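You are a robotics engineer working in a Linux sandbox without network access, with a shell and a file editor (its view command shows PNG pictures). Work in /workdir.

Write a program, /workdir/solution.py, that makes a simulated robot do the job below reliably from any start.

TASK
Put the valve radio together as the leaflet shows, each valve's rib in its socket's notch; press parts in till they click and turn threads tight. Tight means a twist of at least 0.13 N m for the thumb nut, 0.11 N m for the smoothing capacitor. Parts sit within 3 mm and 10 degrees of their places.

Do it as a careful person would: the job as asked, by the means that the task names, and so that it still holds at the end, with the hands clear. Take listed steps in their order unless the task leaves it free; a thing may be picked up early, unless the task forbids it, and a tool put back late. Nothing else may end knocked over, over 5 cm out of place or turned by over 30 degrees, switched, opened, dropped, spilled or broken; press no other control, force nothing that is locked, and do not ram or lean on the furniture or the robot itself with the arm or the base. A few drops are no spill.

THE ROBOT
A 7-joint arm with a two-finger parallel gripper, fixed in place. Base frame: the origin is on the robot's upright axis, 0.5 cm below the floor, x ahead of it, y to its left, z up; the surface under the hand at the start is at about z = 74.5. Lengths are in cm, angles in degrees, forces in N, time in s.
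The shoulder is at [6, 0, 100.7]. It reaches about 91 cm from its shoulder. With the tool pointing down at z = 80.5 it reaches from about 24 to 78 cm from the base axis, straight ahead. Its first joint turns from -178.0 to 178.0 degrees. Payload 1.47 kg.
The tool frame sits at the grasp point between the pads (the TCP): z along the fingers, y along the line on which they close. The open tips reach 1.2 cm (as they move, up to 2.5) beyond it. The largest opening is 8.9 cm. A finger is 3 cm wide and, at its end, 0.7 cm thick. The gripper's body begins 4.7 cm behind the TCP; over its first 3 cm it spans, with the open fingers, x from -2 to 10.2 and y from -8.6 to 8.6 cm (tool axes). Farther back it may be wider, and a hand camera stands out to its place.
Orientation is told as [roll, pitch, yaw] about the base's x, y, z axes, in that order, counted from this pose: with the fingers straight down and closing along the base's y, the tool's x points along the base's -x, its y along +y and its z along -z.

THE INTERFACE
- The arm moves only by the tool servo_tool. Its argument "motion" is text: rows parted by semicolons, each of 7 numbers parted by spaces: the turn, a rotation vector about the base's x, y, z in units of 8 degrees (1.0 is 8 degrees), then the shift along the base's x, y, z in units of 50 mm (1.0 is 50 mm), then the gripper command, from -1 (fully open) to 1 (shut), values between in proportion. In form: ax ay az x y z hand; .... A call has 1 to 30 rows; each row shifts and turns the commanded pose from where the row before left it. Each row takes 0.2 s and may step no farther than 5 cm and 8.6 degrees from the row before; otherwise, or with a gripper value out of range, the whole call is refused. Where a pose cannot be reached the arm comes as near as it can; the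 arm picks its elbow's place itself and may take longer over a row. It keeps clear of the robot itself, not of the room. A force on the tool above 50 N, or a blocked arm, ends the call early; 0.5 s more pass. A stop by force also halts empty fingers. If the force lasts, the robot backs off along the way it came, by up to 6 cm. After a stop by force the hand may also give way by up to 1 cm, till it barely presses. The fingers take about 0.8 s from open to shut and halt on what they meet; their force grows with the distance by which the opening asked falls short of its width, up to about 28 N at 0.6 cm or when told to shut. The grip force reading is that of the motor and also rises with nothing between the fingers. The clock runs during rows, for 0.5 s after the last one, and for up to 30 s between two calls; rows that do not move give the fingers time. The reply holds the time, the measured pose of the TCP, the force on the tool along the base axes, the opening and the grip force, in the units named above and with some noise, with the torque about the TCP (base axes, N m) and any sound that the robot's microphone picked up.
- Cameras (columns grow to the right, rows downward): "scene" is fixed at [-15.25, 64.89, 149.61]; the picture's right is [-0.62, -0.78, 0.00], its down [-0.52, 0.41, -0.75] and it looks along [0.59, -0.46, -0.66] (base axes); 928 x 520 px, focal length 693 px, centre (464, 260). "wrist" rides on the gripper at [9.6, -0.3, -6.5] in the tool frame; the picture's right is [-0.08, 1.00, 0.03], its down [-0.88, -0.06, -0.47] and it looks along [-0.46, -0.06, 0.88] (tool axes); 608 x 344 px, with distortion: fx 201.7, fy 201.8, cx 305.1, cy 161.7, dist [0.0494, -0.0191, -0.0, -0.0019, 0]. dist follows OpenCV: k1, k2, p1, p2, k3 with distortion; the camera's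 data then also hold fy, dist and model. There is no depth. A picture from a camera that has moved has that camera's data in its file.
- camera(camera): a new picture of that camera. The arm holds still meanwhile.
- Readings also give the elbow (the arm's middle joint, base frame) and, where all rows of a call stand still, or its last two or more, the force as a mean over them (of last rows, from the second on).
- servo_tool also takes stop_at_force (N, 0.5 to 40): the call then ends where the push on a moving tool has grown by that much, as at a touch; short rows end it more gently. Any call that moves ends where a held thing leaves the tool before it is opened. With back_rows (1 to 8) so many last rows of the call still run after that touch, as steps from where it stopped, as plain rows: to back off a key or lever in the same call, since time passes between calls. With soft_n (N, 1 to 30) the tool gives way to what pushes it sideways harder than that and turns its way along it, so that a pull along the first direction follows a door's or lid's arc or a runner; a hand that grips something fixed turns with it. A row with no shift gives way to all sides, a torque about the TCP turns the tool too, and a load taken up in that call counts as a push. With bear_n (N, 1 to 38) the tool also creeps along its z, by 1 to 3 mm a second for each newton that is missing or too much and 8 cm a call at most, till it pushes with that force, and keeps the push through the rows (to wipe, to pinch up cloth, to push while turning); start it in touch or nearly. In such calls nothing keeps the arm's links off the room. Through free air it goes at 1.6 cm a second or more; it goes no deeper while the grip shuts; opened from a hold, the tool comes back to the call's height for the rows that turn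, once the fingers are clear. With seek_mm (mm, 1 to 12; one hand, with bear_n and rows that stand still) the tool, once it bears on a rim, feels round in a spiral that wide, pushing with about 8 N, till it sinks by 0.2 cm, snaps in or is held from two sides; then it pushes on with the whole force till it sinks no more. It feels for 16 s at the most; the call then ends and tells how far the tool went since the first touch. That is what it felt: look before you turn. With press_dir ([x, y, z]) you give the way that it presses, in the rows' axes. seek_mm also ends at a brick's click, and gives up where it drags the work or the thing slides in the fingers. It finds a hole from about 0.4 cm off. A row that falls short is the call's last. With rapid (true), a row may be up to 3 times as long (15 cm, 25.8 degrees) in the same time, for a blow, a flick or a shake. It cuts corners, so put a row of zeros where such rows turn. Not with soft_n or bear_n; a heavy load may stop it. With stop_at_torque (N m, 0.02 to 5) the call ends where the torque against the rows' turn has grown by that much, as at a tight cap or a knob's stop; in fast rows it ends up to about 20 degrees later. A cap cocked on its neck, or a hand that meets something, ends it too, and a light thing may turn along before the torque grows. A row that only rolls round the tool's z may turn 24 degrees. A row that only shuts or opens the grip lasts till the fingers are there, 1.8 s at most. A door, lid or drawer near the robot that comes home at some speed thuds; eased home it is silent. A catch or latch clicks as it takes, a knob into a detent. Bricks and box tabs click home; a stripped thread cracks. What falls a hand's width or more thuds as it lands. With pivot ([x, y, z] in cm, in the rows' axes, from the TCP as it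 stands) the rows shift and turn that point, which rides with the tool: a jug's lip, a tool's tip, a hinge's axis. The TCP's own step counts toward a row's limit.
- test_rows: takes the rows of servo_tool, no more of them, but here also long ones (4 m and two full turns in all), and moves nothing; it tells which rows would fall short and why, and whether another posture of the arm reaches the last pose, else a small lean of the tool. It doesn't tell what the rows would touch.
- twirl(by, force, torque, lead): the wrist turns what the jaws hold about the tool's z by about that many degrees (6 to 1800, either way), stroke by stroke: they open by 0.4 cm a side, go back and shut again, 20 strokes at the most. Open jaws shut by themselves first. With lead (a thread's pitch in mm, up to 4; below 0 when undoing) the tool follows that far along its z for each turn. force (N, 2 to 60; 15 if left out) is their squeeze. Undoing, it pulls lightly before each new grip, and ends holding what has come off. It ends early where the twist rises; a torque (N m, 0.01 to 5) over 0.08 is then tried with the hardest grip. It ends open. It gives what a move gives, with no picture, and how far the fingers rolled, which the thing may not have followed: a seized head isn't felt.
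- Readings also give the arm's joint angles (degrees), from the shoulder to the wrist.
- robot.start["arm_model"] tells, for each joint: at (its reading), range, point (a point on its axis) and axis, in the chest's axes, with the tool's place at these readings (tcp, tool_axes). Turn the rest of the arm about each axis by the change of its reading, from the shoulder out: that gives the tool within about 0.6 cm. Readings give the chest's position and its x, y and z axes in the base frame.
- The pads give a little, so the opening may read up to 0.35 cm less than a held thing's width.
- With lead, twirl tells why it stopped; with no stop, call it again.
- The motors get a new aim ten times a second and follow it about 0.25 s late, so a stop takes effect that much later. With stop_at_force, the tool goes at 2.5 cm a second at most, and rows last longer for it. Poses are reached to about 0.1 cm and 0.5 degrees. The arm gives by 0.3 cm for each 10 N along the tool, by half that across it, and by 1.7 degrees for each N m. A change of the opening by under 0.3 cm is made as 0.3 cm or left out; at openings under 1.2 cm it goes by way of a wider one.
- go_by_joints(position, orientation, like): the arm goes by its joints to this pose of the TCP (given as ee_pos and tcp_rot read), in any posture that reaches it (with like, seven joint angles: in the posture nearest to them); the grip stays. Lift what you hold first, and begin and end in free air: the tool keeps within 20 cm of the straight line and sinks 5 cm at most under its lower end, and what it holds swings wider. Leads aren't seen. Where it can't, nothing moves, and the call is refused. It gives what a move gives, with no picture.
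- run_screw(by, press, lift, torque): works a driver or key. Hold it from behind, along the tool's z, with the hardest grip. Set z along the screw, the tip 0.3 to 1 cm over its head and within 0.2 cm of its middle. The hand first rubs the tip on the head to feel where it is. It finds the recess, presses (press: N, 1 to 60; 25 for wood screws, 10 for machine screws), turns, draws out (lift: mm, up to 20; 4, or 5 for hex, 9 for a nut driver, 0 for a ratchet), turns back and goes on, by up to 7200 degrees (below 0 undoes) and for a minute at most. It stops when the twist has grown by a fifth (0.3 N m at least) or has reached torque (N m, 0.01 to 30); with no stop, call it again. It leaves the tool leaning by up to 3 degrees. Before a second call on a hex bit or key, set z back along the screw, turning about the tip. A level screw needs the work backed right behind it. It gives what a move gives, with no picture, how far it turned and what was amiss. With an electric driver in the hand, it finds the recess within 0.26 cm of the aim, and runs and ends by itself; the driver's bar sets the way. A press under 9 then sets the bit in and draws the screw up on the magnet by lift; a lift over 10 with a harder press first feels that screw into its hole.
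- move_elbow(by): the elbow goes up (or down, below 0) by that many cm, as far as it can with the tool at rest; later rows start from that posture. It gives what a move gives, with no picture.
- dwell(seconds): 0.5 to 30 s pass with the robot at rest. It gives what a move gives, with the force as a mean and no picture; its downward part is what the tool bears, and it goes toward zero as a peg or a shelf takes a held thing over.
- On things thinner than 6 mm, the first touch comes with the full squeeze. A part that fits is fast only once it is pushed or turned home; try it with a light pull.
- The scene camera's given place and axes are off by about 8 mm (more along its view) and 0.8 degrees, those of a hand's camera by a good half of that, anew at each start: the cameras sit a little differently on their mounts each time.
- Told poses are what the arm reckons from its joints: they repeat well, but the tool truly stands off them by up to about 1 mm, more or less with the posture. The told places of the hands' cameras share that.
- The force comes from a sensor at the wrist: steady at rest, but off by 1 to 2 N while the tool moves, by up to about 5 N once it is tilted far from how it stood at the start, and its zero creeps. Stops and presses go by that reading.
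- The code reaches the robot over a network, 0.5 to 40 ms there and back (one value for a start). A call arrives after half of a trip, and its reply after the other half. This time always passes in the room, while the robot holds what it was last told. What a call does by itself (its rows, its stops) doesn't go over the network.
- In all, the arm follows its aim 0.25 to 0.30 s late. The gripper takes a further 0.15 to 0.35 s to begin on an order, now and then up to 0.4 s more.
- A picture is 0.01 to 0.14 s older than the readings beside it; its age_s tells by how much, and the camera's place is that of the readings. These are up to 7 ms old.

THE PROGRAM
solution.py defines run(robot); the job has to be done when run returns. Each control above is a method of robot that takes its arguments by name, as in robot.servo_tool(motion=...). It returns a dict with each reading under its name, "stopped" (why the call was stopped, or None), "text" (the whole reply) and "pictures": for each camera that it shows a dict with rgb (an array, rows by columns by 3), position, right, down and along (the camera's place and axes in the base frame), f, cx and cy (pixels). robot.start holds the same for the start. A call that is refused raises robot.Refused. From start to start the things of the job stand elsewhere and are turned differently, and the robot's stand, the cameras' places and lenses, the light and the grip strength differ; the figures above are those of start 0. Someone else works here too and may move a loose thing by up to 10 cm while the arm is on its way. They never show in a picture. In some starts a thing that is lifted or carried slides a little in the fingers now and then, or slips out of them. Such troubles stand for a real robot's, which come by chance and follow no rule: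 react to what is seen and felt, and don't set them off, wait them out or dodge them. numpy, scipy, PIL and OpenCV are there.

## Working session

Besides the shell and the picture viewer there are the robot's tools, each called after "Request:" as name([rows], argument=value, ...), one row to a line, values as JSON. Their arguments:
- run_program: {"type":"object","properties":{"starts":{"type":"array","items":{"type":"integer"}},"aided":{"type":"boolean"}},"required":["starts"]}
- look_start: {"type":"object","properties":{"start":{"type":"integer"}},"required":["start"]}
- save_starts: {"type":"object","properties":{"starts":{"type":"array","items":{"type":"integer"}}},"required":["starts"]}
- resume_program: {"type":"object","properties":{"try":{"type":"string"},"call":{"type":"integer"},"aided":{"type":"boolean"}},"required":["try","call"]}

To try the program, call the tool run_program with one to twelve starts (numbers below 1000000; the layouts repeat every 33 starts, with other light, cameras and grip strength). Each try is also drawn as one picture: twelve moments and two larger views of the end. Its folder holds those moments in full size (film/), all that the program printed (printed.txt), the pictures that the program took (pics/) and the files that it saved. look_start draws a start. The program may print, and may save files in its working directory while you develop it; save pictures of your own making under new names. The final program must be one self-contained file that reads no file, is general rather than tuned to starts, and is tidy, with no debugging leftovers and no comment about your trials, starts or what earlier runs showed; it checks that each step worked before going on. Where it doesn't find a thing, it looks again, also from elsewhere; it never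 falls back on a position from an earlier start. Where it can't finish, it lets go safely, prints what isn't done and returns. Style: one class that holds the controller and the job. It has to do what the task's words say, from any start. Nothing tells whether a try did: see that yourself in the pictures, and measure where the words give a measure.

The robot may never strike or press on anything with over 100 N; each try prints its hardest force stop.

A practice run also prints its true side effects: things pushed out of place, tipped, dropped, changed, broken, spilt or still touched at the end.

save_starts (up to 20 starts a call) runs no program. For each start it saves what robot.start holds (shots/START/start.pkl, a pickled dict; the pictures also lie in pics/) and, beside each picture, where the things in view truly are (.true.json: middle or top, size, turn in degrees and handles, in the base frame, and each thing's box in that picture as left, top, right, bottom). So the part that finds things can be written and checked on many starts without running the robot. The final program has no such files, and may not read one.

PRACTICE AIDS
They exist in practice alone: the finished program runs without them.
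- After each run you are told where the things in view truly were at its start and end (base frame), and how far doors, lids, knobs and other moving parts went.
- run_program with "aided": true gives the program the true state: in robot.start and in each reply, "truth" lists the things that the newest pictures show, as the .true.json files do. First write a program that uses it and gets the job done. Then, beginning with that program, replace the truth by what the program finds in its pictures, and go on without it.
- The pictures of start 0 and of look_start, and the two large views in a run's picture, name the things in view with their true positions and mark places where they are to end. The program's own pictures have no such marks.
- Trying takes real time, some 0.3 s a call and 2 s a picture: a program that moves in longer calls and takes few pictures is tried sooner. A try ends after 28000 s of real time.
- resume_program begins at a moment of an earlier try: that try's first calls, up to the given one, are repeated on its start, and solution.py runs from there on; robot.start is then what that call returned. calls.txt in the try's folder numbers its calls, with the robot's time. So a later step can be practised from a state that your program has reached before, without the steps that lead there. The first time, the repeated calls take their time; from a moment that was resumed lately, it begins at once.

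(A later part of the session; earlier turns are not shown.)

```bash
cd /workdir && cat src/e_arm.py src/f_motion.py
```

```text
# ---------------------------------------------------------------- the arm and its room

WIDEST = 8.9


def arm_of(start):
    model, chest = start["arm_model"], shift(start["chest position"])
    chest[:3, :3] = np.transpose(start["chest axes"])
    tool = shift(model["tcp"])
    tool[:3, :3] = Rotation.from_matrix(np.transpose(model["tool_axes"])).as_matrix()
    return Record(at=np.array(model["at"]), range=np.array(model["range"]), tool=chest @ tool,
                  points=apply(chest, model["point"]), axes=unit(model["axis"] @ chest[:3, :3].T))


def forward(arm, joints):
    """The tool's poses, and the joints' points and axes, for rows of joint angles."""
    steps = shift(arm.points) @ turn(arm.axes, joints - arm.at) @ shift(-arm.points)
    links = np.stack(list(itertools.accumulate(steps.swapaxes(0, 1), np.matmul)), 1)
    points = (links[..., :3, :3] @ arm.points[..., None])[..., 0] + links[..., :3, 3]
    return links[:, -1] @ arm.tool, points, (links[..., :3, :3] @ arm.axes[..., None])[..., 0]


def inverse(arm, poses, joints=None):
    """Joint angles with a high elbow for the tool's poses, and which of them are reached."""
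    if joints is None:
        wrist = poses[:, :3, 3] - 24.7 * poses[:, :3, 2] - arm.points[0]
        joints = np.tile([0, 0, 0, 110.0, 0, 70, 0], (len(poses), 1))
        joints[:, 0] = heading(wrist)
        joints[:, 1] = np.clip((norm(wrist[:, :2]) - 42) * 1.3, -40, 45)
        joints[:, 3] -= joints[:, 1]
        rest = inv(forward(arm, joints)[0]) @ poses
        joints[:, 6] = heading(np.c_[rest[:, 0, 0] + rest[:, 1, 1], rest[:, 1, 0] - rest[:, 0, 1]])
    joints = np.broadcast_to(joints, (len(poses), 7))
    ease = np.array([1, 1, 0.15, 1, 1, 1, 1])
    for _ in range(22):
        reached, points, axes = forward(arm, joints)
        error = np.c_[(poses - reached)[:, :3, 3] / 30, np.radians(turn_between(reached, poses))]
        rates = np.concatenate([np.cross(axes, reached[:, None, :3, 3] - points) / 30, axes], 2)
        rates *= ease[:, None]
        effort = np.linalg.solve(rates.swapaxes(1, 2) @ rates + 1e-3 * np.eye(6), error[..., None])
        step = np.degrees(rates @ effort)[..., 0] * ease
        step /= np.maximum(1, np.abs(step).max(1, keepdims=True) / 20)
        joints = np.clip(joints + step, arm.range[:, 0] + 4, arm.range[:, 1] - 4)
    free = (joints[:, 3] > 32) & (fold(joints) < 177) & (np.abs(joints[:, 6]) < 169)
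    return joints, free & (norm(error) < 2e-3)


def fold(joints):
    """How far the forearm is folded towards the shoulder, which it meets at about 180."""
    return joints[:, 3] + np.maximum(joints[:, [2, 4]], 0) @ (0.45, 0.08)


def strain(joints):
    """How awkward postures are: near a joint's stop, stretched, folded or with a straight wrist."""
    elbow, twist, wrist, roll = joints[:, 3], np.abs(joints[:, 4]), joints[:, 5], np.abs(joints[:, 6])
    excess = [(50 - elbow) / 15, (elbow - 150) / 15, (twist - 110) / 30, (20 - wrist) / 30,
              (roll - 145) / 15, (-30 - joints[:, 1]) / 10, (fold(joints) - 169) / 4]
    return np.clip(excess, 0, 2).sum(0)


def arm_balls(arm, joints):
    """Balls that cover the forearm and the wrist."""
    _, points, axes = forward(arm, joints)
    wrist, flange = points[:, 5], points[:, 6]
    balls = [(wrist - axes[:, 4] * back, 6.8) for back in (5, 11, 18, 26, 34)]
    balls += [(wrist + axes[:, 5] * side, 5.5) for side in (-4, 4)]
    balls += [(flange + axes[:, 6] * out, size) for out, size in ((-9.7, 5.5), (-5.7, 5), (-1.5, 4.6))]
    return np.stack([centre for centre, _ in balls], 1), np.array([size for _, size in balls])


def tip(width):
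    """How far the finger tips reach beyond the TCP at an opening."""
    return np.sqrt(5.5 ** 2 - (width / 2 - 0.9) ** 2) - 3.0


def hand_balls(width, eye):
    """Balls (x, y, z, radius) in the tool's frame that cover the hand and its camera."""
    finger = [(x, 0.35, -z, 0.36) for x in (-1.2, -0.4, 0.4, 1.2) for z in (0.3, 1.1, 1.9, 2.7)]
    finger += [(x * side, *ball) for side in (-1, 1) for x, ball in
               ((0.8, (0.7, -3.7, 0.75)), (0.8, (1.3, -4.8, 1.0)), (0.5, (2.6, -6.1, 1.3)))]
    half = [ball + (0, width / 2, tip(width), 0) for ball in np.array(finger)]
    half += [(0, 0.3 * width + 4, tip(width) - 8.3, 1.8), (0, 2.2, -6.8, 2.2), (0, 2.8, -9.5, 3)]
    case = eye + (0.6, 0, -1)
    half += [(-4.4, 0.8, z, 1.5) for z in (-8.8, -10.5, -12.2)] + [(0, 3.3, -6.6, 1.9)]
    middle = [(0, 0, -6.8, 2.2), (0, 0, -10.5, 3.6), (0, 0, -13, 4.4), (0, -5.3, -17, 1.3)]
    middle += [(*case, 2.9)]
    middle += [(*(case + ((3.5, 0, -14) - case) * share), 1.6) for share in (0.35, 0.6, 0.85)]
    return np.concatenate([half, np.array(half) * (1, -1, 1, 1), middle])


def hand_model(width):
    """The fingers and the palm, a little too large, as they hide things from the camera."""
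    pieces, end = brick("mixed", 5, 12, -14, -4.6), tip(width)
    for side in (-1, 1):
        pieces += brick("mixed", 3.4, 1.4, end - 3.2, end + 0.2, (0, side * (width / 2 + 0.55)))
        pieces += brick("mixed", 3.6, 2.4, end - 5, end - 2.8, (0, side * (width / 2 + 1.05)))
        pieces += brick("mixed", 3.6, 4.6, -9, end - 4.4, (0, side * (width / 2 + 1.9)))
    return solid(pieces, 1)


def box_gap(offsets, half):
    out = np.abs(offsets) - half
    return norm(np.maximum(out, 0)) + np.minimum(out.max(-1), 0)


def gap_to(model, points, sizes):
    """The room between balls, given in a model's frame, and that model."""
    gaps = box_gap(points - model.middle, model.high - model.middle) - sizes
    near = gaps < 2.5
    if near.any():
        close = points[near][:, None]
        x, y, r0, z0, r1, z1 = model.cone[model.cone[:, 5] - model.cone[:, 3] > 0.05].T
        round_ = np.stack([np.hypot(close[..., 0] - x, close[..., 1] - y),
                           close[..., 2] - (z0 + z1) / 2], -1)
        pieces = np.c_[box_gap(close - model.box[:, :3], model.box[:, 3:]),
                       box_gap(round_, np.c_[np.maximum(r0, r1), (z1 - z0) / 2])]
        gaps[near] = np.minimum(pieces.min(1) - np.broadcast_to(sizes, near.shape)[near], 2.5)
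    return gaps


# ---------------------------------------------------------------- the job

class RadioBuilder:
    """Holds the controller and the job. A step that goes wrong raises RuntimeError."""

    def __init__(self, robot):
        self.robot, self.state = robot, robot.start
        self.arm = arm_of(robot.start)
        self.shoulder = self.arm.points[0]
        self.lens = lens_of(robot.start["pictures"]["wrist"])
        self.eye_told = inv(self.tool) @ self.camera_pose(robot.start["pictures"]["wrist"])
        self.eye_fix = np.eye(4)
        self.gain = np.ones(3, np.float32)
        self.palette = palette_of(COLOURS)
        self.table, self.scale, self.unknown_height = 74.5, 0.975, 30.0
        self.things, self.held, self.width = [], None, WIDEST
        self.aim, self.sounds = self.tool, ""
        self.setbacks, self.dice = 0, np.random.default_rng(0)
        self.bound_for, self.failures = self.tool, []
        self.lost, self.doubts = None, []

    # ---- readings

    @property
    def tool(self):
        pose = shift(self.state["ee_pos"])
        pose[:3, :3] = Rotation.from_euler("xyz", self.state["tcp_rot"], degrees=True).as_matrix()
        return pose @ DOWN

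    @property
    def joints(self):
        return np.array(self.state["joint angles"], float)

    @property
    def eye(self):
        return self.eye_told @ self.eye_fix

    @staticmethod
    def camera_pose(data):
        pose = shift(data["position"])
        pose[:3, :3] = np.c_[data["right"], data["down"], data["along"]]
        return pose

    # ---- planning

    def room(self, points, sizes, ignore=(), slack=0.0):
        """The least room that rows of balls have; the table may be nearer by the slack."""
        gaps = points[..., 2] - sizes - self.table - self.unknown_height + slack
        low, high = points.min((0, 1)) - 10, points.max((0, 1)) + 10
        for thing in self.things:
            model = MODELS[thing.kind]
            middle = apply(thing.pose, model.middle * self.scale)
            far = norm(middle - np.clip(middle, low, high)) > norm(model.high - model.middle)
            if not (far or thing is self.held or any(thing is other for other in ignore)):
                local = apply(inv(thing.pose @ grow(self.scale)), points)
                gaps = np.minimum(gaps, gap_to(model, local, sizes / self.scale) * self.scale)
        return gaps.min(1)

    def hand_room(self, poses, width=None, ignore=(), slack=0.0):
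        """The room round the hand at poses; all but the fingers' ends are given some to spare."""
        balls = hand_balls(self.width if width is None else width, self.eye[:3, 3])
        points = balls[:, :3] @ poses[:, :3, :3].swapaxes(1, 2) + poses[:, None, :3, 3]
        sizes = balls[:, 3] + 0.3 * (balls[:, 3] > 1.2)
        column = norm(points[..., :2] - self.shoulder[:2]) - sizes
        column -= np.where(points[..., 2] > self.shoulder[2] - 12, 14, 8)
        return np.minimum(self.room(points, sizes, ignore, slack), column.min(1))

    def load_room(self, poses, slack):
        if self.held is None:
            return np.full(len(poses), np.inf)
        points = MODELS[self.held.kind].points
        points = apply(self.held.grip, points[::len(points) // 70 + 1] * self.scale)
        points = points @ poses[:, :3, :3].swapaxes(1, 2) + poses[:, None, :3, 3]
        return self.room(points, 0.0, slack=slack)

    def arm_room(self, joints):
        return self.room(*arm_balls(self.arm, joints)) - 1.0

    def body_room(self, poses, joints, slack=0.0):
        return np.min([self.hand_room(poses, slack=slack), self.load_room(poses, slack),
                       self.arm_room(joints)], 0)

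    def choose(self, poses, costs, room_of, need, wish=1.5, back=0.0, most_roll=180.0):
        """The cheapest of the tool's poses that has room and is within reach, or None.

        The arm must also be able to draw back from it by as much as is asked. After setbacks
        the choice is varied, so that what failed is not simply done again.
        """
        costs = costs + 0.3 * self.setbacks * self.dice.random(len(costs))
        for failed in self.failures:
            alike = np.abs(np.sum(poses[:, :3, 1:3] * failed[:3, 1:3], 1)).min(1) > 0.95
            costs = costs + 2.0 * (alike & (distance(poses, failed) < 6))
        best, order = None, np.argsort(costs)
        for first in range(0, len(order), 150):
            batch = order[first:first + 150]
            if costs[batch[0]] >= (best.cost if best else np.inf):
                break
            room = room_of(poses[batch])
            batch, room = batch[room > need], room[room > need]
            if not len(batch):
                continue
            joints, reached = inverse(self.arm, poses[batch])
            if back:
                reached &= inverse(self.arm, poses[batch] @ shift(-back * Z), joints)[1]
            reached &= (self.arm_room(joints) > 0.5) & (np.abs(joints[:, 6]) < most_roll)
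            total = costs[batch] + strain(joints) + np.abs(joints - self.joints).max(1) / 300
            total += np.where(reached, 2 * np.clip((wish - room) / (wish - need), 0, 1) ** 2, np.inf)
            at = total.argmin()
            if total[at] < (best.cost if best else np.inf):
                best = Record(index=batch[at], pose=poses[batch[at]], joints=joints[at], cost=total[at])
        return best

    # ---- moving

    def command(self, control, **arguments):
        """Runs one of the robot's controls; tells why it was stopped, if it was."""
        try:
            self.state = getattr(self.robot, control)(**arguments)
        except self.robot.Refused as refusal:
            raise RuntimeError(f"{control} was refused: {refusal}") from refusal
        self.aim = self.tool
        self.sounds += str(self.state.get("heard") or "")
        return self.state["stopped"]

    def run_rows(self, rows, jaw=None, **options):
        """Sends rows of turn (degrees) and shift (cm); tells why they stopped, if they did."""
        jaw = (1.0 if self.held else 1 - 2 * self.width / WIDEST) if jaw is None else jaw
        aim = self.aim
        for first in range(0, len(rows), 30):
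            text = "; ".join(" ".join(f"{value:.5f}" for value in (*row[:3] / 8, *row[3:] / 5, jaw))
                             for row in rows[first:first + 30])
            if self.command("servo_tool", motion=text, **options):
                return self.state["stopped"]
        for row in rows:
            aim = shift(row[3:]) @ turned(aim, row[:3])
        # Rows count from the commanded pose, round which the readings scatter.
        if distance(aim, self.tool) < 0.2 and norm(turn_between(aim, self.tool)) < 1:
            self.aim = blend(aim, self.tool, 0.3)
        return None

    def stay(self, count=1, **options):
        return self.run_rows([np.zeros(6)] * count, **options)

    def rows_through(self, goals, step=4.0, swing=8.0):
        rows = []
        for a, b in zip([self.aim] + goals, goals):
            whole = np.r_[turn_between(a, b), (b - a)[:3, 3]]
            count = int(max(norm(whole[:3]) / swing, norm(whole[3:]) / step)) + 1
            rows += [whole / count] * count
        return rows

    def glide(self, *goals, step=4.0):
        """Moves in straight lines through free air."""
        if self.run_rows(self.rows_through(list(goals), step)):
            raise RuntimeError(f"a move was stopped: {self.state['stopped']}")
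        if distance(goals[-1], self.tool) > 1.0 or norm(turn_between(goals[-1], self.tool)) > 4:
            raise RuntimeError("a move fell short")

    def lack_of_room(self, joints):
        """How much room a way through these postures lacks. Away from its ends it is to pass
        over whatever may stand on the table."""
        poses = forward(self.arm, joints)[0]
        room = self.body_room(poses, joints)
        need = np.min([room[end] - 0.25 + distance(poses, poses[end]) / 12 for end in (0, -1)], 0)
        lack = (np.minimum(need, 1.8) - room).max()
        abroad = np.min([norm((poses - poses[end])[:, :2, 3]) for end in (0, -1)], 0) > 9
        if abroad.any() and lack < 1:
            slack = min(0.0, self.unknown_height - 7)
            return max(lack, -self.body_room(poses[abroad], joints[abroad], slack).min())
        return lack

    def raised(self, pose, height):
        """The pose lifted till the hand and its load are that high over the table."""
        lowest = (apply(pose, hand_balls(self.width, self.eye[:3, 3])[:, :3])[:, 2] - 1.5).min()
        if self.held:
            points = apply(pose @ self.held.grip, MODELS[self.held.kind].points * self.scale)
            lowest = min(lowest, points[:, 2].min())
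        rise = max(0.0, self.table + height - lowest)
        out = (pose[:3, 3] - 24.7 * pose[:3, 2] - self.shoulder) * (1, 1, 0)
        return shift(rise * (Z - 0.3 * (norm(out) > 62) * unit(out))) @ pose

    def lifts(self, pose, joints):
        """Postures, from low to high, by way of which the arm can come to a pose or leave it."""
        poses = np.array([pose @ shift(-6 * Z), *(self.raised(pose, up) for up in (9, 14, 20, 28))])
        postures, reached = inverse(self.arm, poses, joints)
        reared = [joints - (0, angle, 0, 0, 0, 0, 0) for angle in (10, 22, 40)
                  if joints[1] - angle > -40]
        return [joints, *postures[reached], *reared, np.r_[joints[0], 0, 0, 95, joints[4:]]]

    def swing(self, a, b):
        """Goes from one posture to another, in parts if the tool would swing wide or sag."""
        poses = forward(self.arm, np.linspace(a, b, int(norm(a - b) / 12) + 3))[0]
        places = poses[:, :3, 3]
        if np.abs(a - b).max() < 0.5:
            return
        if self.held:
            self.glide(*poses[1:])
        elif (norm(places - np.linspace(places[0], places[-1], len(places))).max() > 13
              or places[:, 2].min() < places[[0, -1], 2].min() - 3):
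            self.swing(a, (a + b) / 2)
            self.swing((a + b) / 2, b)
        else:
            angles = Rotation.from_matrix((poses[-1] @ DOWN)[:3, :3]).as_euler("xyz", degrees=True)
            try:
                self.command("go_by_joints", position=places[-1].tolist(),
                             orientation=angles.tolist(), like=b.tolist())
            except RuntimeError:
                self.glide(*poses[1:])
            if self.state["stopped"]:
                raise RuntimeError(f"a move was stopped: {self.state['stopped']}")
        if np.abs(self.joints - b)[3:].max() > 15: log("POSTURE", b, self.joints)  #dev

    def level_ways(self, goal, joints):
        """Ways, from low to high, that rise, go across and come down: their poses and postures."""
        shares = np.linspace(0, 1, int(norm(joints - self.joints) / 12) + 2)
        swung = forward(self.arm, np.linspace(self.joints, joints, len(shares)))[0]
        for height, bulge in itertools.product((0, 8, 11, 14, 17), (0, 1)):
            a, b = self.raised(self.tool, height), self.raised(goal, height)
            bow = (swung - np.linspace(swung[0], swung[-1], len(shares)))[:, :3, 3] * (1, 1, 0)
            across = swung.copy()
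            across[:, :3, 3] = np.linspace(a, b, len(shares))[:, :3, 3] + bulge * bow
            poses = np.array([self.tool, a, *across[1:-1], b, goal])
            seeds = self.joints + np.outer([0, *shares, 1], joints - self.joints)
            postures, reached = inverse(self.arm, poses, seeds)
            if reached[1:].all() and np.abs(postures - seeds).max() < 40:
                yield list(poses[1:]), postures

    def joint_ways(self, goal, joints):
        """Ways, the shortest first, from posture to posture."""
        routes = np.array([(self.joints, a, b, joints) for a, b in itertools.product(
            self.lifts(self.tool, self.joints), self.lifts(goal, joints))])
        for route in routes[np.argsort(norm(np.diff(routes, axis=1)).sum(1))]:
            yield None, route

    def travel(self, goal, joints):
        """Takes the tool to a pose in free air, in about that posture. A load is carried low."""
        self.bound_for, joints = goal, inverse(self.arm, goal[None], joints)[0][0]
        ways, change, best = self.joint_ways(goal, joints), np.abs(joints - self.joints), (1.0,)
        if self.held or (change.max() < 75 and change[2] < 15):
            ways = itertools.chain(self.level_ways(goal, joints), ways)
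        for poses, route in ways:
            lack = self.lack_of_room(np.concatenate([np.linspace(a, b, int(norm(a - b) / 3) + 2)
                                                     for a, b in zip(route, route[1:])]))
            best = (lack, poses, route) if lack < best[0] else best
            if lack < 0:
                break
        if len(best) == 1:
            raise RuntimeError("there is no free way for the arm")
        if best[0] > 0: log("TIGHT WAY", best[0])  #dev
        _, poses, route = best
        if poses:
            self.glide(*poses)
        else:
            for a, b in zip(route, route[1:]):
                self.swing(a, b)

    # ---- looking

    def snap(self):
        """A picture of the hand camera, with a mask of what the fingers leave open."""
        data = self.robot.camera(camera="wrist")["pictures"]["wrist"]
        picture = Record(lens=self.lens, rgb=data["rgb"], told=self.camera_pose(data),
                         hand=hand_model(self.state["opening"]))
        return self.develop(picture)

    def develop(self, picture):
        """Applies the camera's mount and colour cast, and notes how high what hides the table is."""
        picture.pose, picture.image = picture.told @ self.eye_fix, picture.rgb * self.gain
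        scene = [(picture.hand, inv(self.eye))] + [self.shown(picture, thing) for thing in self.things
                                                   if thing.kind in ("chassis", "leaflet")]
        rays = self.lens.rays.reshape(-1, 3)
        depth, _, owner = cast(scene, rays)
        heights = apply(picture.pose, rays * np.minimum(depth, 999)[:, None])[:, 2]
        cover = np.float32(np.select([owner < 0, owner == 0], [0, 9999], heights))
        cover = cv2.resize(cover.reshape(self.lens.rays.shape[:2]), self.lens.size)
        picture.cover = np.pad(cover[2:-2, 2:-2], 2, constant_values=9999)
        return picture

    def shown(self, picture, thing):
        return MODELS[thing.kind], inv(picture.pose) @ thing.pose @ grow(self.scale)

    def viewpoint(self, target, away, bearing=0.0, slant=0.0, spin=None):
        """A pose for looking at a point from about that distance, bearing and slant, or None."""
        more, swerve, tilt, roll = combos((0, 3, 7, 12), (0, -18, 18, -36, 36),
                                          (0, -18, 18, -36, 36), range(0, 360, 30))
        cameras = (shift(target) @ turn(Z, bearing) @ turn(Y, slant + tilt) @ turn(X, swerve)
                   @ shift((away + more)[:, None] * Z) @ turn(Z, roll) @ DOWN @ turn(X, -5))
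        poses = cameras @ inv(self.eye)
        costs = more / 5 + np.hypot(swerve, tilt) / 20 + (lean(-poses[:, :3, 2]) / 60) ** 2
        if spin is not None:
            costs += np.abs(wrap(heading(poses[:, :3, 0]) - spin)) / 60
        return self.choose(poses, costs, self.hand_room, 1.5, 2.4)

    def look_from(self, viewpoint):
        if viewpoint is None:
            raise RuntimeError("there is no place to look from")
        self.travel(viewpoint.pose, viewpoint.joints)
        self.stay()
        return self.snap()

    def look_at(self, *view):
        return self.look_from(self.viewpoint(*view))

    def looks(self, views):
        """The pictures from those of the views that are within reach."""
        return list(map(self.look_from, filter(None, itertools.starmap(self.viewpoint, views))))

    def around(self, picture, thing):
        """What may hide a thing in a picture, or lie behind it."""
        others = [other for other in self.things if other is not thing and other is not self.held
                  and norm((other.pose - thing.pose)[:3, 3]) < 32]
        scene = [self.shown(picture, other) for other in others]
        if self.held and self.held is not thing:
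            scene.append((MODELS[self.held.kind], inv(self.eye) @ self.held.grip @ grow(self.scale)))
        return scene + [(picture.hand, inv(self.eye))]
```

```bash
cd /workdir && cat src/g_survey.py src/h_parts.py
```

```text
    # ---- finding the things

    def spot_at(self, radius, bearing):
        """The point of the table at that distance and bearing from the shoulder."""
        return np.r_[self.shoulder[:2], self.table] + radius * turn(Z, bearing)[:3, 0]

    def calibrate(self, pictures, reaches):
        """Fits the chassis's place and size, the table's height and the camera's mount at once."""
        pose, scale, mount = self.chassis.pose, self.scale, self.eye_fix

        def bracket(x):
            return mount @ shift(x[5:8]) @ turn(x[8:11])

        def place(x, picture):
            moved = shift(x[:3]) @ pose @ turn(Z, x[3])
            return inv(picture.told @ bracket(x)) @ moved @ grow(scale + x[4])

        fit = fit_edges(pictures, MODELS["chassis"], place,
                        [self.around(picture, self.chassis) for picture in pictures],
                        [1, 1, 1, 3, 0.03, 0.3, 0.3, 0.7, 0.3, 0.3, 0.3], self.palette, reaches)
        self.chassis.pose = shift(fit.x[:3]) @ pose @ turn(Z, fit.x[3])
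        self.table, self.scale, self.eye_fix = self.chassis.pose[2, 3], scale + fit.x[4], bracket(fit.x)
        for picture in pictures:
            self.develop(picture)
        log("calibrate", fit.support, fit.x, fit.doubt * 10)  #dev
        return fit.support

    def balance(self, pictures):
        """Takes the colour cast from the grey deck, then the colour of the table round it."""
        grid = level_grid((0, 0), 40, 0.5, 0)
        edge = (np.abs(grid[..., :2]) - (18, 10)).max(-1)
        grid[edge < 0, 2] = DECK
        plan, weight = plan_view(pictures, [np.float32(picture.rgb) for picture in pictures],
                                 apply(self.chassis.pose, grid * self.scale))
        self.gain = COLOURS[PAINT["deck"]] / np.median(plan[(edge < -1) & (weight > 0.01)], 0)
        beside = (edge > 3) & (np.abs(grid[..., 1] - 5) < 15) & (weight > 0.001)
        table = commonest(cv2.blur(plan, (3, 3))[beside]) * self.gain
        self.palette = palette_of(np.vstack([table, COLOURS[1:]]))
        self.chart = likeness_chart(table)
        for picture in pictures:
            self.develop(picture)

    def find_chassis(self):
        pictures, self.things, self.unknown_height = [], [], 30.0
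        for radius, bearings in ((40, (60, 15, -30)), (52, (-55, -10, 35, 80))):
            pictures += [self.look_at(self.spot_at(radius, bearing), 44) for bearing in bearings]
            score, pose = spot_chassis(pictures, self.shoulder, self.table, self.palette)
            log("chassis", score, pose[:3, 3], heading(pose[:3, 0]))  #dev
            if score > 0.5:
                break
        else:
            raise RuntimeError("the chassis was not found")
        self.chassis = Record(kind="chassis", pose=pose)
        self.things = [self.chassis]
        self.balance(pictures)
        self.calibrate(pictures, (5, 3, 2))
        keep("high", pictures)  #dev
        pose, along = self.chassis.pose, heading(self.chassis.pose[:3, 0])
        fronts = [self.look_at(apply(pose, (side * 4, 14, 8)), 42, along - 90 + side * 25, 40)
                  for side in (1, 0, -1)]
        score, sheet = spot_leaflet(fronts, pose)
        self.things.append(Record(kind="leaflet", pose=sheet))
        self.unknown_height = 9.0
        close = [self.look_at(apply(pose, (x, 1, DECK)), 19, along + bearing, slant, along + spin)
                 for x, bearing, slant, spin in ((-7, 225, 40, 225), (-3, 180, 20, 180), (0, 90, 25, 90),
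                                                 (3, 0, 20, 0), (5, -45, 40, -45))]
        self.things.pop()
        self.balance(pictures + close)
        if not any(self.calibrate(pictures + fronts + close, (reach, 10, 6, 3, 2)) > 0.6
                   for reach in (14, 20, 28)):
            raise RuntimeError("the chassis does not look as it should")
        self.leaflet = Record(kind="leaflet", pose=spot_leaflet(fronts, self.chassis.pose)[1])
        self.things.append(self.leaflet)
        log("leaflet", score, inv(self.chassis.pose) @ self.things[1].pose[:, 3])  #dev
        keep("fronts", fronts); keep("close", close)  #dev
        self.overview = [self.develop(picture) for picture in pictures]
        self.map_table(self.overview)

    def middle(self, thing):
        return apply(thing.pose, MODELS[thing.kind].middle * self.scale)

    def refine(self, thing, pictures, reaches=(9, 5, 3, 2), spread=None, frame=None):
        """A thing's pose as the pictures show it, with a grade from 0 to 1 for how well it fits."""
        model, size, middle = MODELS[thing.kind], grow(self.scale), self.middle(thing)
        if len(pictures) > 1:
            pictures = [p for p in pictures if sample(p, p.cover, middle[None, None])[1].all()]
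        pictures = sorted(pictures, key=lambda p: norm(p.pose[:3, 3] - middle))[:4]
        if not pictures:
            return Record(kind=thing.kind, pose=thing.pose, grade=0.0, support=0.0, views=0)
        others = [self.around(picture, thing) for picture in pictures]
        if spread is None:
            tilt = 0.01 if lean(thing.pose[:3, 2]) < 1 else 6
            askew = self.on_deck(middle) or (thing.kind == "dial" and self.setbacks)
            spread = (1, 1, 0.8, 15, 15, 12) if askew else (1, 1, 0.2, tilt, tilt, 12)
        frame = shift(middle) if frame is None else frame

        def moved(x):
            return frame @ shift(x[:3]) @ turn(x[3:]) @ inv(frame) @ thing.pose

        paints, colours = colours_seen(pictures, model, thing.pose @ size, others)
        local = self.palette.colours.copy()
        for paint in np.unique(paints):
            local[paint] = 0.3 * local[paint] + 0.7 * np.median(colours[paints == paint], 0)
        fit = fit_edges(pictures, model, lambda x, picture: inv(picture.pose) @ moved(x) @ size,
                        others, spread, palette_of(local), reaches)
        paints, colours = colours_seen(pictures, model, moved(fit.x) @ size, others)
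        grade = fit.support * agreement(paints, colours, self.chart)
        return Record(kind=thing.kind, pose=moved(fit.x), grade=grade, support=fit.support, views=len(pictures), fit=fit)  #dev
        return Record(kind=thing.kind, pose=moved(fit.x), grade=grade, support=fit.support,
                      views=len(pictures))

    def map_table(self, pictures):
        """Notes where the table is bare, and how far each point lies inside its edge."""
        self.plan = level_grid(self.chassis.pose[:2, 3], 75, 0.5, self.table)
        image = plan_view(pictures, [picture.image for picture in pictures], self.plan, 16)[0]
        miss = (tones(cv2.blur(image, (3, 3))) - tones(self.palette.colours[0])) / (0.4, 0.09, 0.11)
        labels = ndimage.label(ndimage.binary_opening(norm(miss) < 1, iterations=3))[0]
        bare = labels == np.bincount(labels[labels > 0]).argmax()
        top = cv2.fillConvexPoly(0 * np.uint8(bare), cv2.convexHull(cv2.findNonZero(np.uint8(bare))), 1)
        self.inland = (ndimage.distance_transform_edt(top) - ndimage.distance_transform_edt(1 - top)) / 2

    def from_edge(self, points):
        at = (points - self.plan[0, 0]) / 0.5
        return ndimage.map_coordinates(self.inland, [at[..., 1], at[..., 0]], order=1, mode="nearest")

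    def over(self, thing, points):
        """Which of the points lie within a thing's outline, as seen from above."""
        local = apply(inv(thing.pose), points)[..., :2] / self.scale
        return np.all(np.abs(local) < MODELS[thing.kind].high[:2], -1)

    def on_deck(self, points):
        return self.over(self.chassis, points)

    def grounds(self, grid, fallen=False):
        """What a part may rest on: paint, height, and the points of the grid that are open."""
        behind = apply(inv(self.leaflet.pose), grid)
        hidden = (behind[..., 2] < 1) & (np.abs(behind[..., 0]) < 25.5)
        grounds = [("table", 0.0, (self.from_edge(grid) > 0.4) & ~hidden)]
        for thing in self.things:
            if thing.kind == "block":
                grounds.append(("wood", BLOCK_TOP, self.over(thing, grid)))
            elif fallen and thing.kind == "chassis":
                grounds.append(("deck", DECK + 0.3, self.over(thing, grid)))
            elif fallen and thing.kind == "dial" and hasattr(thing, "seat"):
                grounds.append(("brown", 7.9, self.over(thing, grid)))
        for _, height, inside in grounds:
            points = grid.reshape(-1, 1, 3) + (height * self.scale + 1.6) * Z
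            inside &= self.room(points, 0.0, slack=99).reshape(inside.shape) > 0.4
        return [ground for ground in grounds if ground[2].any()]

    def foreseen(self, picture, codes):
        """For each pixel, from 0 to 1: how well its colour suits what is known to be about there."""
        scene = [self.shown(picture, thing) for thing in self.things if thing.kind != "leaflet"]
        paints = cast(scene, self.lens.rays.reshape(-1, 3))[1].reshape(self.lens.rays.shape[:2])
        paints = cv2.resize(np.uint8(paints), self.lens.size, interpolation=cv2.INTER_NEAREST)
        return np.max([self.chart[np.roll(paints, step, (0, 1)), codes]
                       for step in itertools.product((-2, 2), repeat=2)], 0)

    def candidates(self, kinds, pictures, middle, half, spare=2, fallen=False):
        """Graded guesses, the best first, at parts of these kinds round a point of the table."""
        grid = level_grid(middle, half, 0.3 if half > 9 else 0.2, self.table)
        codes = [colour_codes(picture.image) for picture in pictures]
        novel = [1 - 0.85 * self.foreseen(*pair) for pair in zip(pictures, codes)]

        @functools.cache
        def layer(paint, height):
            maps = [self.chart[paint, code] * weight for code, weight in zip(codes, novel)]
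            return plan_view(pictures, maps, grid + height * Z, 2 if "dial" in kinds else 6)[0]

        found = []
        grounds = self.grounds(grid, fallen) if pictures else []
        for kind, (ground, floor, allowed) in itertools.product(set(kinds), grounds):
            count = kinds.count(kind) + spare * (ground in ("table", "deck"))
            for rest, odds in stances(kind, ground, fallen):
                rest = grow(self.scale) @ shift(floor * Z) @ rest
                for score, pose in propose(kind, rest, layer, grid, allowed,
                                           self.palette.contrast[PAINT[ground]], count):
                    guess = self.refine(Record(kind=kind, pose=pose @ grow(1 / self.scale)), pictures)
                    guess.rank = guess.grade * score * odds
                    guess.score = score  #dev
                    found.append(guess)
        return sorted(found, key=lambda guess: -guess.rank)

    def missing(self):
        kinds = list(KIT)
        for thing in self.things:
            if thing.kind in kinds:
                kinds.remove(thing.kind)
        return kinds

    def is_new(self, guess):
        """Whether a guess is of a missing kind and clear of the things that are known."""
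        model = MODELS[guess.kind]
        spine = np.linspace(0.2, 0.8, 3)[:, None] * (model.high - model.low) * Z + model.low * Z
        spine = apply(guess.pose, spine * self.scale)[None]
        below = [thing for thing in self.things if thing.kind in ("block", "chassis")]
        return guess.kind in self.missing() and self.room(spine, 0.0, below, 99)[0] > 0

    def take_stock(self, pictures, middle, half):
        """Adds the missing things that the pictures show; a doubtful one gets a close look."""
        for least, kinds, spare in ((0.5, LARGE, 2), (0.1, LARGE, 2), (0.52, KIT, 2), (0.2, KIT, 3),
                                    (0.1, KIT, 5)):
            kinds, misses = [kind for kind in self.missing() if kind in kinds], []
            for guess in kinds and self.candidates(kinds, pictures, middle, half, spare,
                                                   self.setbacks > 0):
                at = self.middle(guess)
                tried = [norm(at - place) < 3 for kind, place in misses if kind == guess.kind]
                if guess.grade > least and self.is_new(guess) and not any(tried) and len(tried) < 3:
                    if guess.grade < 0.5 or guess.views < 2 or guess.kind == "clear":
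                        misses.append((guess.kind, at))
                        guess = self.close_look(guess)
                    if guess and self.is_new(guess):
                        self.things.append(guess)
                        log("stock", guess.kind, guess.grade, self.middle(guess), lean(guess.pose[:3, 2]))  #dev

    def close_views(self, thing):
        """Pictures from near by, towards a lying part's two ends or from both sides."""
        middle, axis = self.middle(thing), thing.pose[:3, 2]
        bearing = heading(axis) if lean(axis) > 45 else heading(middle - self.shoulder) + 90
        away = 13 + 0.6 * norm(MODELS[thing.kind].high - MODELS[thing.kind].middle)
        return self.looks((middle, away, bearing, slant) for slant in (32, -32))

    def close_look(self, guess, again=True):
        """The thing that is near a guess, if close pictures show one of its kind."""
        known = any(guess is thing for thing in self.things)
        self.things.append(guess)
        pictures = self.close_views(guess)
        self.forget(guess)
        large = guess.kind in LARGE
        best = self.refine(guess, pictures)
        for found in self.candidates([guess.kind], pictures, self.middle(guess), 16 if large else 7,
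                                     0 if large else 1, self.setbacks > 0)[:1]:
            best = found if found.grade > best.grade - 0.1 else best
        keep_look(self, guess, pictures, best)  #dev
        aslant = abs(best.pose[:3, 2] @ guess.pose[:3, 2]) < 0.8
        moved = aslant or norm(self.middle(best) - self.middle(guess)) > 2
        if best.grade < LEAST_GRADE.get(guess.kind, 0.33) * (0.7 if known and not moved else 1):
            return None
        best.pictures = pictures
        return self.close_look(best, False) if again and moved else best

    def survey(self, offset=0.0):
        """Looks over the table round the chassis, row by row, for whatever is missing."""
        spots = [(x * way + offset, y + offset / 2, 0) for y, way in ((-10, 1), (7, -1), (24, 1))
                 for x in (-46, -24, -2, 20, 42)]
        pictures = self.looks((spot, 26) for spot in apply(self.chassis.pose, spots))
        self.map_table(pictures + self.overview)
        if not offset: keep("low", pictures); keep_state(self)  #dev
        self.take_stock(pictures, self.chassis.pose[:3, 3], 64)
```

```bash
cd /workdir && cat src/i_handle.py
```

```text
    def rib_scores(self, valve, picture):
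        """For each turn of a valve by 3 degrees: how clearly a picture shows a white rib between
        dark flanks there. It is -1 for the sides that the picture doesn't show."""
        marks = [turn(Z, angle)[:3, 1] * -radius + z * Z for z in (1.3, 1.55, 1.8)
                 for angle, radius in ((0, 1.5), (-30, 1.2), (30, 1.2))]
        points = np.array([apply(valve.pose @ spin @ grow(self.scale), marks)
                           for spin in turn(Z, np.arange(0, 360, 3))])
        colours, shown = sample(picture, picture.image, points)
        white, left, right = colours.min(2).reshape(-1, 3, 3).mean(1).T
        seen = apply(inv(picture.pose), points[:, 0])
        outward = unit((points[:, 0] - valve.pose[:3, 3]) * (1, 1, 0))
        sight = unit(picture.pose[:3, 3] - points[:, 0])
        shown = shown.all(1) & (cast(self.around(picture, valve), seen)[0] > 1) & (lean(sight) > 17)
        shown &= np.sum(outward * unit(sight * (1, 1, 0)), 1) > 0.72
        scores = ndimage.gaussian_filter1d(white, 1, mode="wrap") / (np.maximum(left, right) + 15)
        return np.where(shown, scores, -1)

    def find_rib(self, valve):
        """Turns a standing valve's pose to match its rib; tells whether any side showed the rib."""
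        scores = np.max([self.rib_scores(valve, picture) for picture in valve.pictures], 0)
        bearings = heading(-valve.pose[:3, 1]) + np.arange(0, 360, 3)
        while scores.max() < 1.8 and scores.min() < 0:
            bearing = bearings[ndimage.gaussian_filter1d(1.0 * (scores < 0), 7, mode="wrap").argmax()]
            picture = self.look_at(valve.pose[:3, 3] + 2 * Z, 16, bearing, 38)
            tried = np.where(np.abs(wrap(bearings - bearing)) < 25, 0, -1)
            scores = np.max([scores, tried, self.rib_scores(valve, picture)], 0)
        log("rib", scores.max(), (scores > 0).mean())  #dev
        valve.pose = valve.pose @ turn(Z, 3 * scores.argmax())
        return scores.max() > 1.45

    def read_dial(self, dial):
        """Turns the dial's pose to match its print, whose red pointer is left of the middle."""
        tries = [self.refine(Record(kind="dial", pose=dial.pose @ shift(x * X)), dial.pictures)
                 for x in (-1, 0, 1)]
        dial.pose = max(tries, key=lambda seen: seen.grade).pose
        grid = level_grid((0, 0), 1.8, 0.05, 0.5)
        face = plan_view(dial.pictures, [picture.image for picture in dial.pictures],
                         apply(dial.pose, grid * self.scale))[0].mean(0)
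        red = -ndimage.gaussian_filter1d(face[:, 0] - face[:, 1], 3, order=2)
        pointer = grid[0, red.argmax(), 0]
        log("pointer", pointer, red.max(), [round(float(t.grade), 2) for t in tries])  #dev
        if not 0.45 < abs(pointer) < 1.15:
            raise RuntimeError("the dial's pointer was not seen")
        dial.pose = dial.pose @ turn(Z, 180 * (pointer > 0))

    def loose(self, kind):
        parts = [thing for thing in self.things if thing.kind == kind and not hasattr(thing, "seat")]
        return sorted(parts, key=lambda part: distance(part.pose, self.tool))

    def forget(self, *gone):
        self.things = [thing for thing in self.things if not any(thing is other for other in gone)]

    def look_round(self, middle):
        """Takes stock anew near a point, where something is not as it was."""
        middle = np.r_[middle[:2], self.table]
        along = heading(self.chassis.pose[:3, 0])
        pictures = self.looks((middle + 7 * turn(Z, bearing)[:3, 0], 26, bearing, 8)
                              for bearing in along + np.array([30, 150, 270]))
        for thing in [thing for kind in set(KIT) for thing in self.loose(kind)]:
            if norm(self.middle(thing) - middle) < 18:
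                seen = self.refine(thing, pictures, (4, 3, 2))
                if seen.views > 1 and seen.grade < 0.15:
                    log("forget", thing.kind, seen.grade)  #dev
                    self.forget(thing)
        self.take_stock(pictures, middle, 24)

    def locate(self, kind):
        """A loose part of a kind, freshly seen from near by; it is searched for if it has gone."""
        for offset in (-11, 11, -5):
            if not self.loose(kind):
                self.survey(offset)
            for part in self.loose(kind)[:1]:
                found = self.close_look(part)
                if found:
                    self.things.append(found)
                    return found
                self.look_round(self.middle(part))
        raise LookupError(f"the {kind} was not found")

    def move_chassis(self, pose):
        self.chassis.pose = pose
        for thing in self.things:
            if hasattr(thing, "seat"):
                thing.pose = pose @ thing.seat

    def fix_chassis(self, pictures, reaches=(6, 3, 2)):
        """Corrects the chassis's pose by pictures; tells whether they show it about there."""
        seen = self.refine(self.chassis, pictures, reaches, (1, 1, 0.01, 0.01, 0.01, 2))
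        log("chassis", seen.grade, seen.support, (seen.pose - self.chassis.pose)[:2, 3], turn_between(self.chassis.pose, seen.pose)[2]); keep_fit("chassis", seen)  #dev
        if seen.support > 0.35:
            self.move_chassis(seen.pose)
        return seen.support > 0.35

    def check_chassis(self):
        """Looks whether the chassis is where it was, and finds it anew if it isn't."""
        middle = self.middle(self.chassis)
        if not self.fix_chassis([self.look_at(middle, 30)]):
            pictures = [self.look_at(middle, 40, bearing, 15) for bearing in (0, 120, 240)]
            score, pose = spot_chassis(pictures, self.shoulder, self.table, self.palette)
            if score > 0.35:
                self.move_chassis(pose)
                self.fix_chassis([self.develop(picture) for picture in pictures], (6, 4, 3, 2))

    # ---- choosing grips

    def grips(self, width, height, spin, slant=0.0, bite=0.0, aside=0.0, costs=0.0):
        """Poses of the tool in a part's frame. The pads pinch it at a height on its axis, with a
        bite beyond that point; the tool is spun round the axis and slants away from it."""
        back = np.multiply.outer(tip(width * self.scale) - bite, Z)
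        poses = (turn(Z, spin) @ shift(height * self.scale * Z) @ turn(Y, slant) @ DOWN
                 @ shift(np.multiply.outer(aside, X) - back))
        return Record(width=width * self.scale, poses=poses, costs=costs + np.zeros(len(poses)))

    def top_grips(self, part):
        """The grips that suit mounting a part. A valve's rib is to face the camera."""
        form = HANDLING[part.kind]
        if part.kind == "fuse":
            return self.end_grips(part, (0,))
        if part.kind == "dial":
            spin, bite = combos((0, 180), (0, -0.45))
            return self.grips(form.width, form.tips, spin, 0, bite, costs=-6 * bite)
        if part.kind in VALVES:
            spin = np.arange(40.0, 141, 10)
            return self.grips(form.width, form.tips, spin, costs=((spin - 90) / 60) ** 2)
        width = 1.12 if part.kind == "plug" else form.width
        return self.grips(width, form.tips, np.arange(0.0, 360, form.repeat))

    def end_grips(self, part, slants):
        """The grips that take a lying part by its two ends."""
        spin, slant, bite = combos((0, 180), slants, (0.1, -0.1))
        length = np.ptp(MODELS[part.kind].points[:, 2])
        grips = self.grips(length, 0, spin, slant, bite, costs=0.4 - 4 * bite)
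        level = shift(self.middle(part)) @ turn(Z, heading(part.pose[:3, 2]) + 90)
        grips.poses = inv(part.pose) @ level @ grips.poses
        return grips

    def side_grips(self, part, slants):
        """The grips that take a part as it rests, at these slants to its axis."""
        form, lying = HANDLING[part.kind], 20 < lean(part.pose[:3, 2]) < 160
        rolls = (0, -8, 8, -16, 16, -22, 22) if lying else range(0, 360, 15)
        if part.kind == "can":
            rolls = (0,) if lying else range(0, 360, 90)
        roll, slant, flip, bite, aside = combos(rolls, slants, (-1, 1), (0.3, 0.5, 0.75, 1.0, 1.3),
                                                (0, -0.4, 0.4, -0.8, 0.8))
        spin = lying * heading(part.pose[2, :2]) + roll + 90 * (1 - flip)
        grips = self.grips(form.width, form.side, spin, slant * flip, bite, aside)
        grips.costs += 1.5 / np.minimum(bite, 1.5 - np.abs(aside)) + lying * (roll / 12) ** 2
        return grips

    def handle_grips(self, width, spins):
        """The grips on the plug's handle that just keep clear of its disc."""
        spin, slant, aside = combos(spins, range(-56, 57, 8), np.arange(-0.6, 0.65, 0.05))
        sine, cosine = np.sin(np.radians(slant)), np.cos(np.radians(slant))
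        bite = (0.9 * self.scale - 1.5 * np.abs(sine) + aside * sine) / cosine
        costs = np.where(bite > -0.55, np.exp(-2 * bite) + np.abs(aside), np.inf)
        return self.grips(width, 2.8, spin, slant, bite, aside, costs)

    def seats(self, kind, place):
        """The poses that a part may have in its place on the chassis."""
        poses = (self.chassis.pose @ shift(np.multiply(place, self.scale))
                 @ turn(Z, np.arange(0, 360, HANDLING[kind].repeat)))
        costs = np.zeros(len(poses))
        if kind == "fuse":
            way, roll = combos((0, 1), (0, -10, 10, -20, 20, -30, 30))
            poses = poses[way.astype(int)] @ turn(Z, 90) @ turn(X, 90) @ turn(Z, roll)
            costs = np.abs(roll) / 10
        return Record(poses=poses, costs=costs, floor=0.0, room=-0.1)

    def free_spots(self, part, stance):
        """Poses in which a part rests, tilted as in a stance, on open table within easy reach."""
        spots = self.plan[::5, ::5].reshape(-1, 3)
        reach = norm((spots - self.shoulder)[:, :2])
        keep = (self.from_edge(spots) > 6) & (reach > 32) & (reach < 66)
        keep &= self.grounds(spots[None])[0][2][0]
        spots, reach = spots[keep], reach[keep]
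        room = self.room(spots[:, None] + 1.5 * Z, 0.0, [part], 99)
        sheet = gap_to(MODELS["leaflet"], apply(inv(self.leaflet.pose), spots + 10 * Z), 0.0)
        faults = [(8 - room) / 2, (np.abs(reach - 48) - 8) / 6, (12 - self.from_edge(spots)) / 5,
                  (18 - sheet) / 5]
        costs = norm(spots - self.middle(part)) / 30 + np.maximum(faults, 0).sum(0)
        costs[room < 3.5] = np.inf
        at, angle = combos(np.argsort(costs)[:80], range(0, 360, 20)).astype(int)
        stance = shift(-stance[:3, 3]) @ stance
        points = apply(stance, MODELS[part.kind].points * self.scale)
        rest = shift([*-points.mean(0)[:2], -points[:, 2].min()]) @ stance
        return Record(poses=shift(spots[at]) @ turn(Z, angle) @ rest, costs=costs[at],
                      floor=0.0, room=0.35)

    def rightings(self, part):
        """Grips and goals, the best first, that stand a part up where it is easily taken."""
        tilt = lean(part.pose[:3, 2])
        if part.kind == "plug":
            block = self.loose("block")[0]
            place = np.multiply((*BLOCK_HOLES["plug"], BLOCK_TOP - 0.85), self.scale)
            hole = Record(poses=block.pose @ shift(place) @ turn(Z, np.arange(0, 360, 10)),
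                          costs=np.zeros(36), floor=BLOCK_TOP * self.scale, room=0.0)
            yield self.handle_grips(1.12, (0, 180)), hole
            if tilt < 60:
                yield self.handle_grips(2.15, (90, 270)), hole
            for way in (-34, 34):
                yield self.side_grips(part, range(55, 100, 7)), self.free_spots(part, turn(X, way))
        elif tilt > 150:
            yield self.side_grips(part, range(115, 151, 7)), self.free_spots(part, turn(X, 90))
            yield self.side_grips(part, range(135, 171, 7)), self.free_spots(part, turn(X, 110))
        elif part.kind not in ("fuse", "dial"):
            slants = (0, 15, 30, 45) if tilt < 20 else range(30, 66, 7)
            yield self.side_grips(part, slants), self.free_spots(part, np.eye(4))
            if part.kind in ("nut", "knob"):
                tipped = turned(part.pose, unit(np.cross(part.pose[:3, 2], Z)), tilt - 34)
                yield self.side_grips(part, range(50, 86, 7)), self.free_spots(part, tipped)

    def plan_detour(self, part):
        """A plan for standing a part up, or else for laying it where that can be done."""
        spots, open_ = self.free_spots(part, part.pose), part.kind == "fuse"
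        for grips, goals in self.rightings(part):
            plan = self.plan_transfer(part, grips, goals)
            if plan:
                return plan
            costs = self.grip_costs(part, grips, goals)
            if costs.min() < np.inf and not np.any(open_):
                poses = spots.poses @ grips.poses[costs.argmin()]
                joints, reached = inverse(self.arm, poses @ shift(-4 * Z))
                open_ = reached & (strain(joints) < 0.5) & (self.arm_room(joints) > 3)
                open_ &= self.hand_room(poses, grips.width + 2, [part], 9) > 1.5
        spots.costs += np.where(open_, 0, 20)
        choices = [self.side_grips(part, range(50, 141, 10))] * (part.kind != "fuse")
        choices += [self.end_grips(part, range(-40, 41, 10))] * (part.kind in ("fuse", "can"))
        return next(filter(None, (self.plan_transfer(part, grips, spots) for grips in choices)), None)

    def grip_costs(self, part, grips, goals):
        """The grips' costs, by how the tool leans and clears the ground at the part and the goals."""
        balls, costs = hand_balls(grips.width + 1.4, self.eye[:3, 3]), grips.costs
        balls[balls[:, 3] > 1.2, 3] += 0.3
        for pose, floor in ((part.pose, 0.12), (goals.poses[0], goals.floor + 0.05)):
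            tools = pose @ grips.poses
            lowest = (tools[:, 2, :3] @ balls[:, :3].T + tools[:, 2, 3:] - balls[:, 3]).min(1)
            tilt = lean(-tools[:, :3, 2])
            costs = np.where((lowest > self.table + floor) & (tilt < 72), costs + (tilt / 55) ** 2, np.inf)
        return costs

    def grip_room(self, part, width, poses):
        """The room for the open hand at poses round a part, and on its way there."""
        return np.min([self.hand_room(way, width, [part], 9)
                       for way in (poses, poses @ shift(-3 * Z))], 0)

    def plan_transfer(self, part, grips, goals, most_roll=180.0):
        """A grip with which the part can be taken from where it is and left at one of the goals."""
        best, costs = None, self.grip_costs(part, grips, goals)
        taking, leaving = (functools.partial(self.grip_room, part, grips.width + margin)
                           for margin in (1.4, 0.9))
        least = -0.1 if part.kind == "fuse" else 0.05 if self.setbacks else 0.4
        for _ in range(10):
            take = self.choose(part.pose @ grips.poses, costs, taking, least, least + 1, 4)
            if take is None or (best and take.cost > best.cost - 0.5):
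                break
            grip = grips.poses[take.index]
            leave = self.choose(goals.poses @ grip, goals.costs, leaving, goals.room, 1.5, 4, most_roll)
            if leave and (best is None or take.cost + leave.cost < best.cost):
                best = Record(take=take, leave=leave, grip=grip, width=grips.width, goals=goals,
                              goal=goals.poses[leave.index], cost=take.cost + leave.cost)
            costs[norm(turn_between(grip, grips.poses)) < 7] = np.inf
        if best: log("plan", part.kind, best.cost, "lean", lean(-best.take.pose[:3, 2]), lean(-best.leave.pose[:3, 2]), "to", best.goal[:3, 3], lean(best.goal[:3, 2]))  #dev
        return best

    # ---- taking and putting down

    def open_to(self, width):
        self.held, self.width = None, min(width, WIDEST)
        self.stay()

    def rise(self, height):
        self.glide(shift(height * Z) @ self.aim, step=1.5)

    def feel_to(self, goal, force, step=0.12):
        """Moves slowly towards a pose till something is touched; gives the way that is left."""
        self.run_rows(self.rows_through([goal], step), stop_at_force=force)
        return distance(goal, self.tool)

    def lower_to(self, goal, force, beyond=0.4):
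        """Lowers the tool till it touches; gives how far above a pose that is."""
        self.feel_to(shift(-beyond * Z) @ goal, force)
        return (self.tool - goal)[2, 3]

    def take(self, part, plan):
        """Grips a part and lifts it, after a last look to see that it is still there."""
        self.open_to(plan.width + 1.4)
        points = apply(inv(plan.grip), MODELS[part.kind].points * self.scale)
        depth = tip(self.width) - points[np.abs(points[:, 0]) < 2, 2].min(initial=0.4)
        back = shift(-np.clip(depth + 1.0, 3, 5) * Z)
        self.travel(plan.take.pose @ back, plan.take.joints)
        self.stay()
        picture = self.snap()
        seen = self.refine(part, [picture], (5, 3, 2), (0.3, 0.3, 0.01, 0.01, 0.01, 2))
        sight = unit(self.middle(part) - picture.pose[:3, 3])
        aside = norm(np.cross(self.middle(seen) - self.middle(part), sight))
        log("last look", seen.grade, (self.middle(seen) - self.middle(part))[:2]); keep_fit("last", seen)  #dev
        end_on = part.kind == "clear" and abs(sight @ part.pose[:3, 2]) > 0.9
        if not end_on and (seen.grade < 0.15 / (1 + self.setbacks) or aside > 0.5):
            raise RuntimeError(f"the {part.kind} has been moved")
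        if self.feel_to(plan.take.pose, 6.0, 0.4) > 0.35:
            raise RuntimeError(f"the fingers met something beside the {part.kind}")
        self.stay(jaw=1.0)
        self.held, part.grip, part.width = part, inv(self.tool) @ part.pose, plan.width
        part.grip[1, 3] = inv(plan.grip)[1, 3]
        part.way_back = Record(goal=part.pose, leave=plan.take, goals=Record(floor=0.0))
        self.rise(3)
        self.check_grip()

    def check_grip(self):
        if abs(self.state["opening"] + 0.1 - self.held.width) > 0.4:
            raise RuntimeError(f"the {self.held.kind} is not in the fingers as it should be")

    def see_grip(self, picture):
        """Corrects by a picture how the held part sits in the fingers, in which it may have slid."""
        part, pads = self.held, self.tool @ shift(1.5 * Z)
        part.pose = self.tool @ part.grip
        firm, slid = (self.refine(part, [picture], reaches, np.multiply((1, 0.02, 1, 0.2, 12, 0.2), play), pads)
                      for reaches, play in (((3, 2), 0.03), ((16, 10, 5, 3, 2), 0.4)))
        log("in hand", part.kind, firm.support, slid.support, (inv(self.tool) @ slid.pose - part.grip)[:3, 3], turn_between(part.grip, inv(self.tool) @ slid.pose)); keep_fit("hand", slid)  #dev
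        clear = slid.support > max(1.5 * firm.support, 0.45) and part.kind != "fuse"
        if clear and distance(slid.pose, part.pose) > 0.3:
            log("SLID")  #dev
            part.pose = slid.pose
        if part.kind in VALVES:
            kind, part.kind = part.kind, "rib"
            seen = self.refine(part, [picture], (7, 5, 3, 2), (0.01,) * 5 + (12,), part.pose)
            log("rib turn", seen.support, turn_between(part.pose, seen.pose)); keep_fit("rib", seen)  #dev
            part.kind, part.pose = kind, seen.pose
        part.grip = inv(self.tool) @ part.pose

    def let_go(self, part, margin):
        self.open_to(part.width + margin)
        self.glide(self.aim @ shift(-4.5 * Z), step=1.5)

    def put_down(self, part, plan, height=7.0):
        """Leaves the held part at the plan's goal, on the table or in the block's hole."""
        goal = plan.goal @ inv(part.grip)
        self.travel(shift(height * Z) @ goal, plan.leave.joints)
        self.check_grip()
        if self.feel_to(shift(1.4 * Z) @ goal, 5, 0.45) > 1.2:
            self.lost = plan.goal[:3, 3]
            raise RuntimeError(f"something is in the way of the {part.kind}")
        left = self.lower_to(goal, 2.5, 0.7)
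        for offset in (0.12, -0.12, 0.24, -0.24, 0.36, -0.36) * bool(plan.goals.floor):
            log("hole", left)  #dev
            if left < 0.45:
                break
            aim = shift(offset * plan.goal[:3, 0]) @ goal
            self.glide(shift(0.4 * Z) @ self.aim, shift((left + 0.4) * Z) @ aim, step=0.3)
            left = self.lower_to(aim, 2.5)
        log("put down", left)  #dev
        part.pose = self.tool @ part.grip
        self.let_go(part, 1.4)
```

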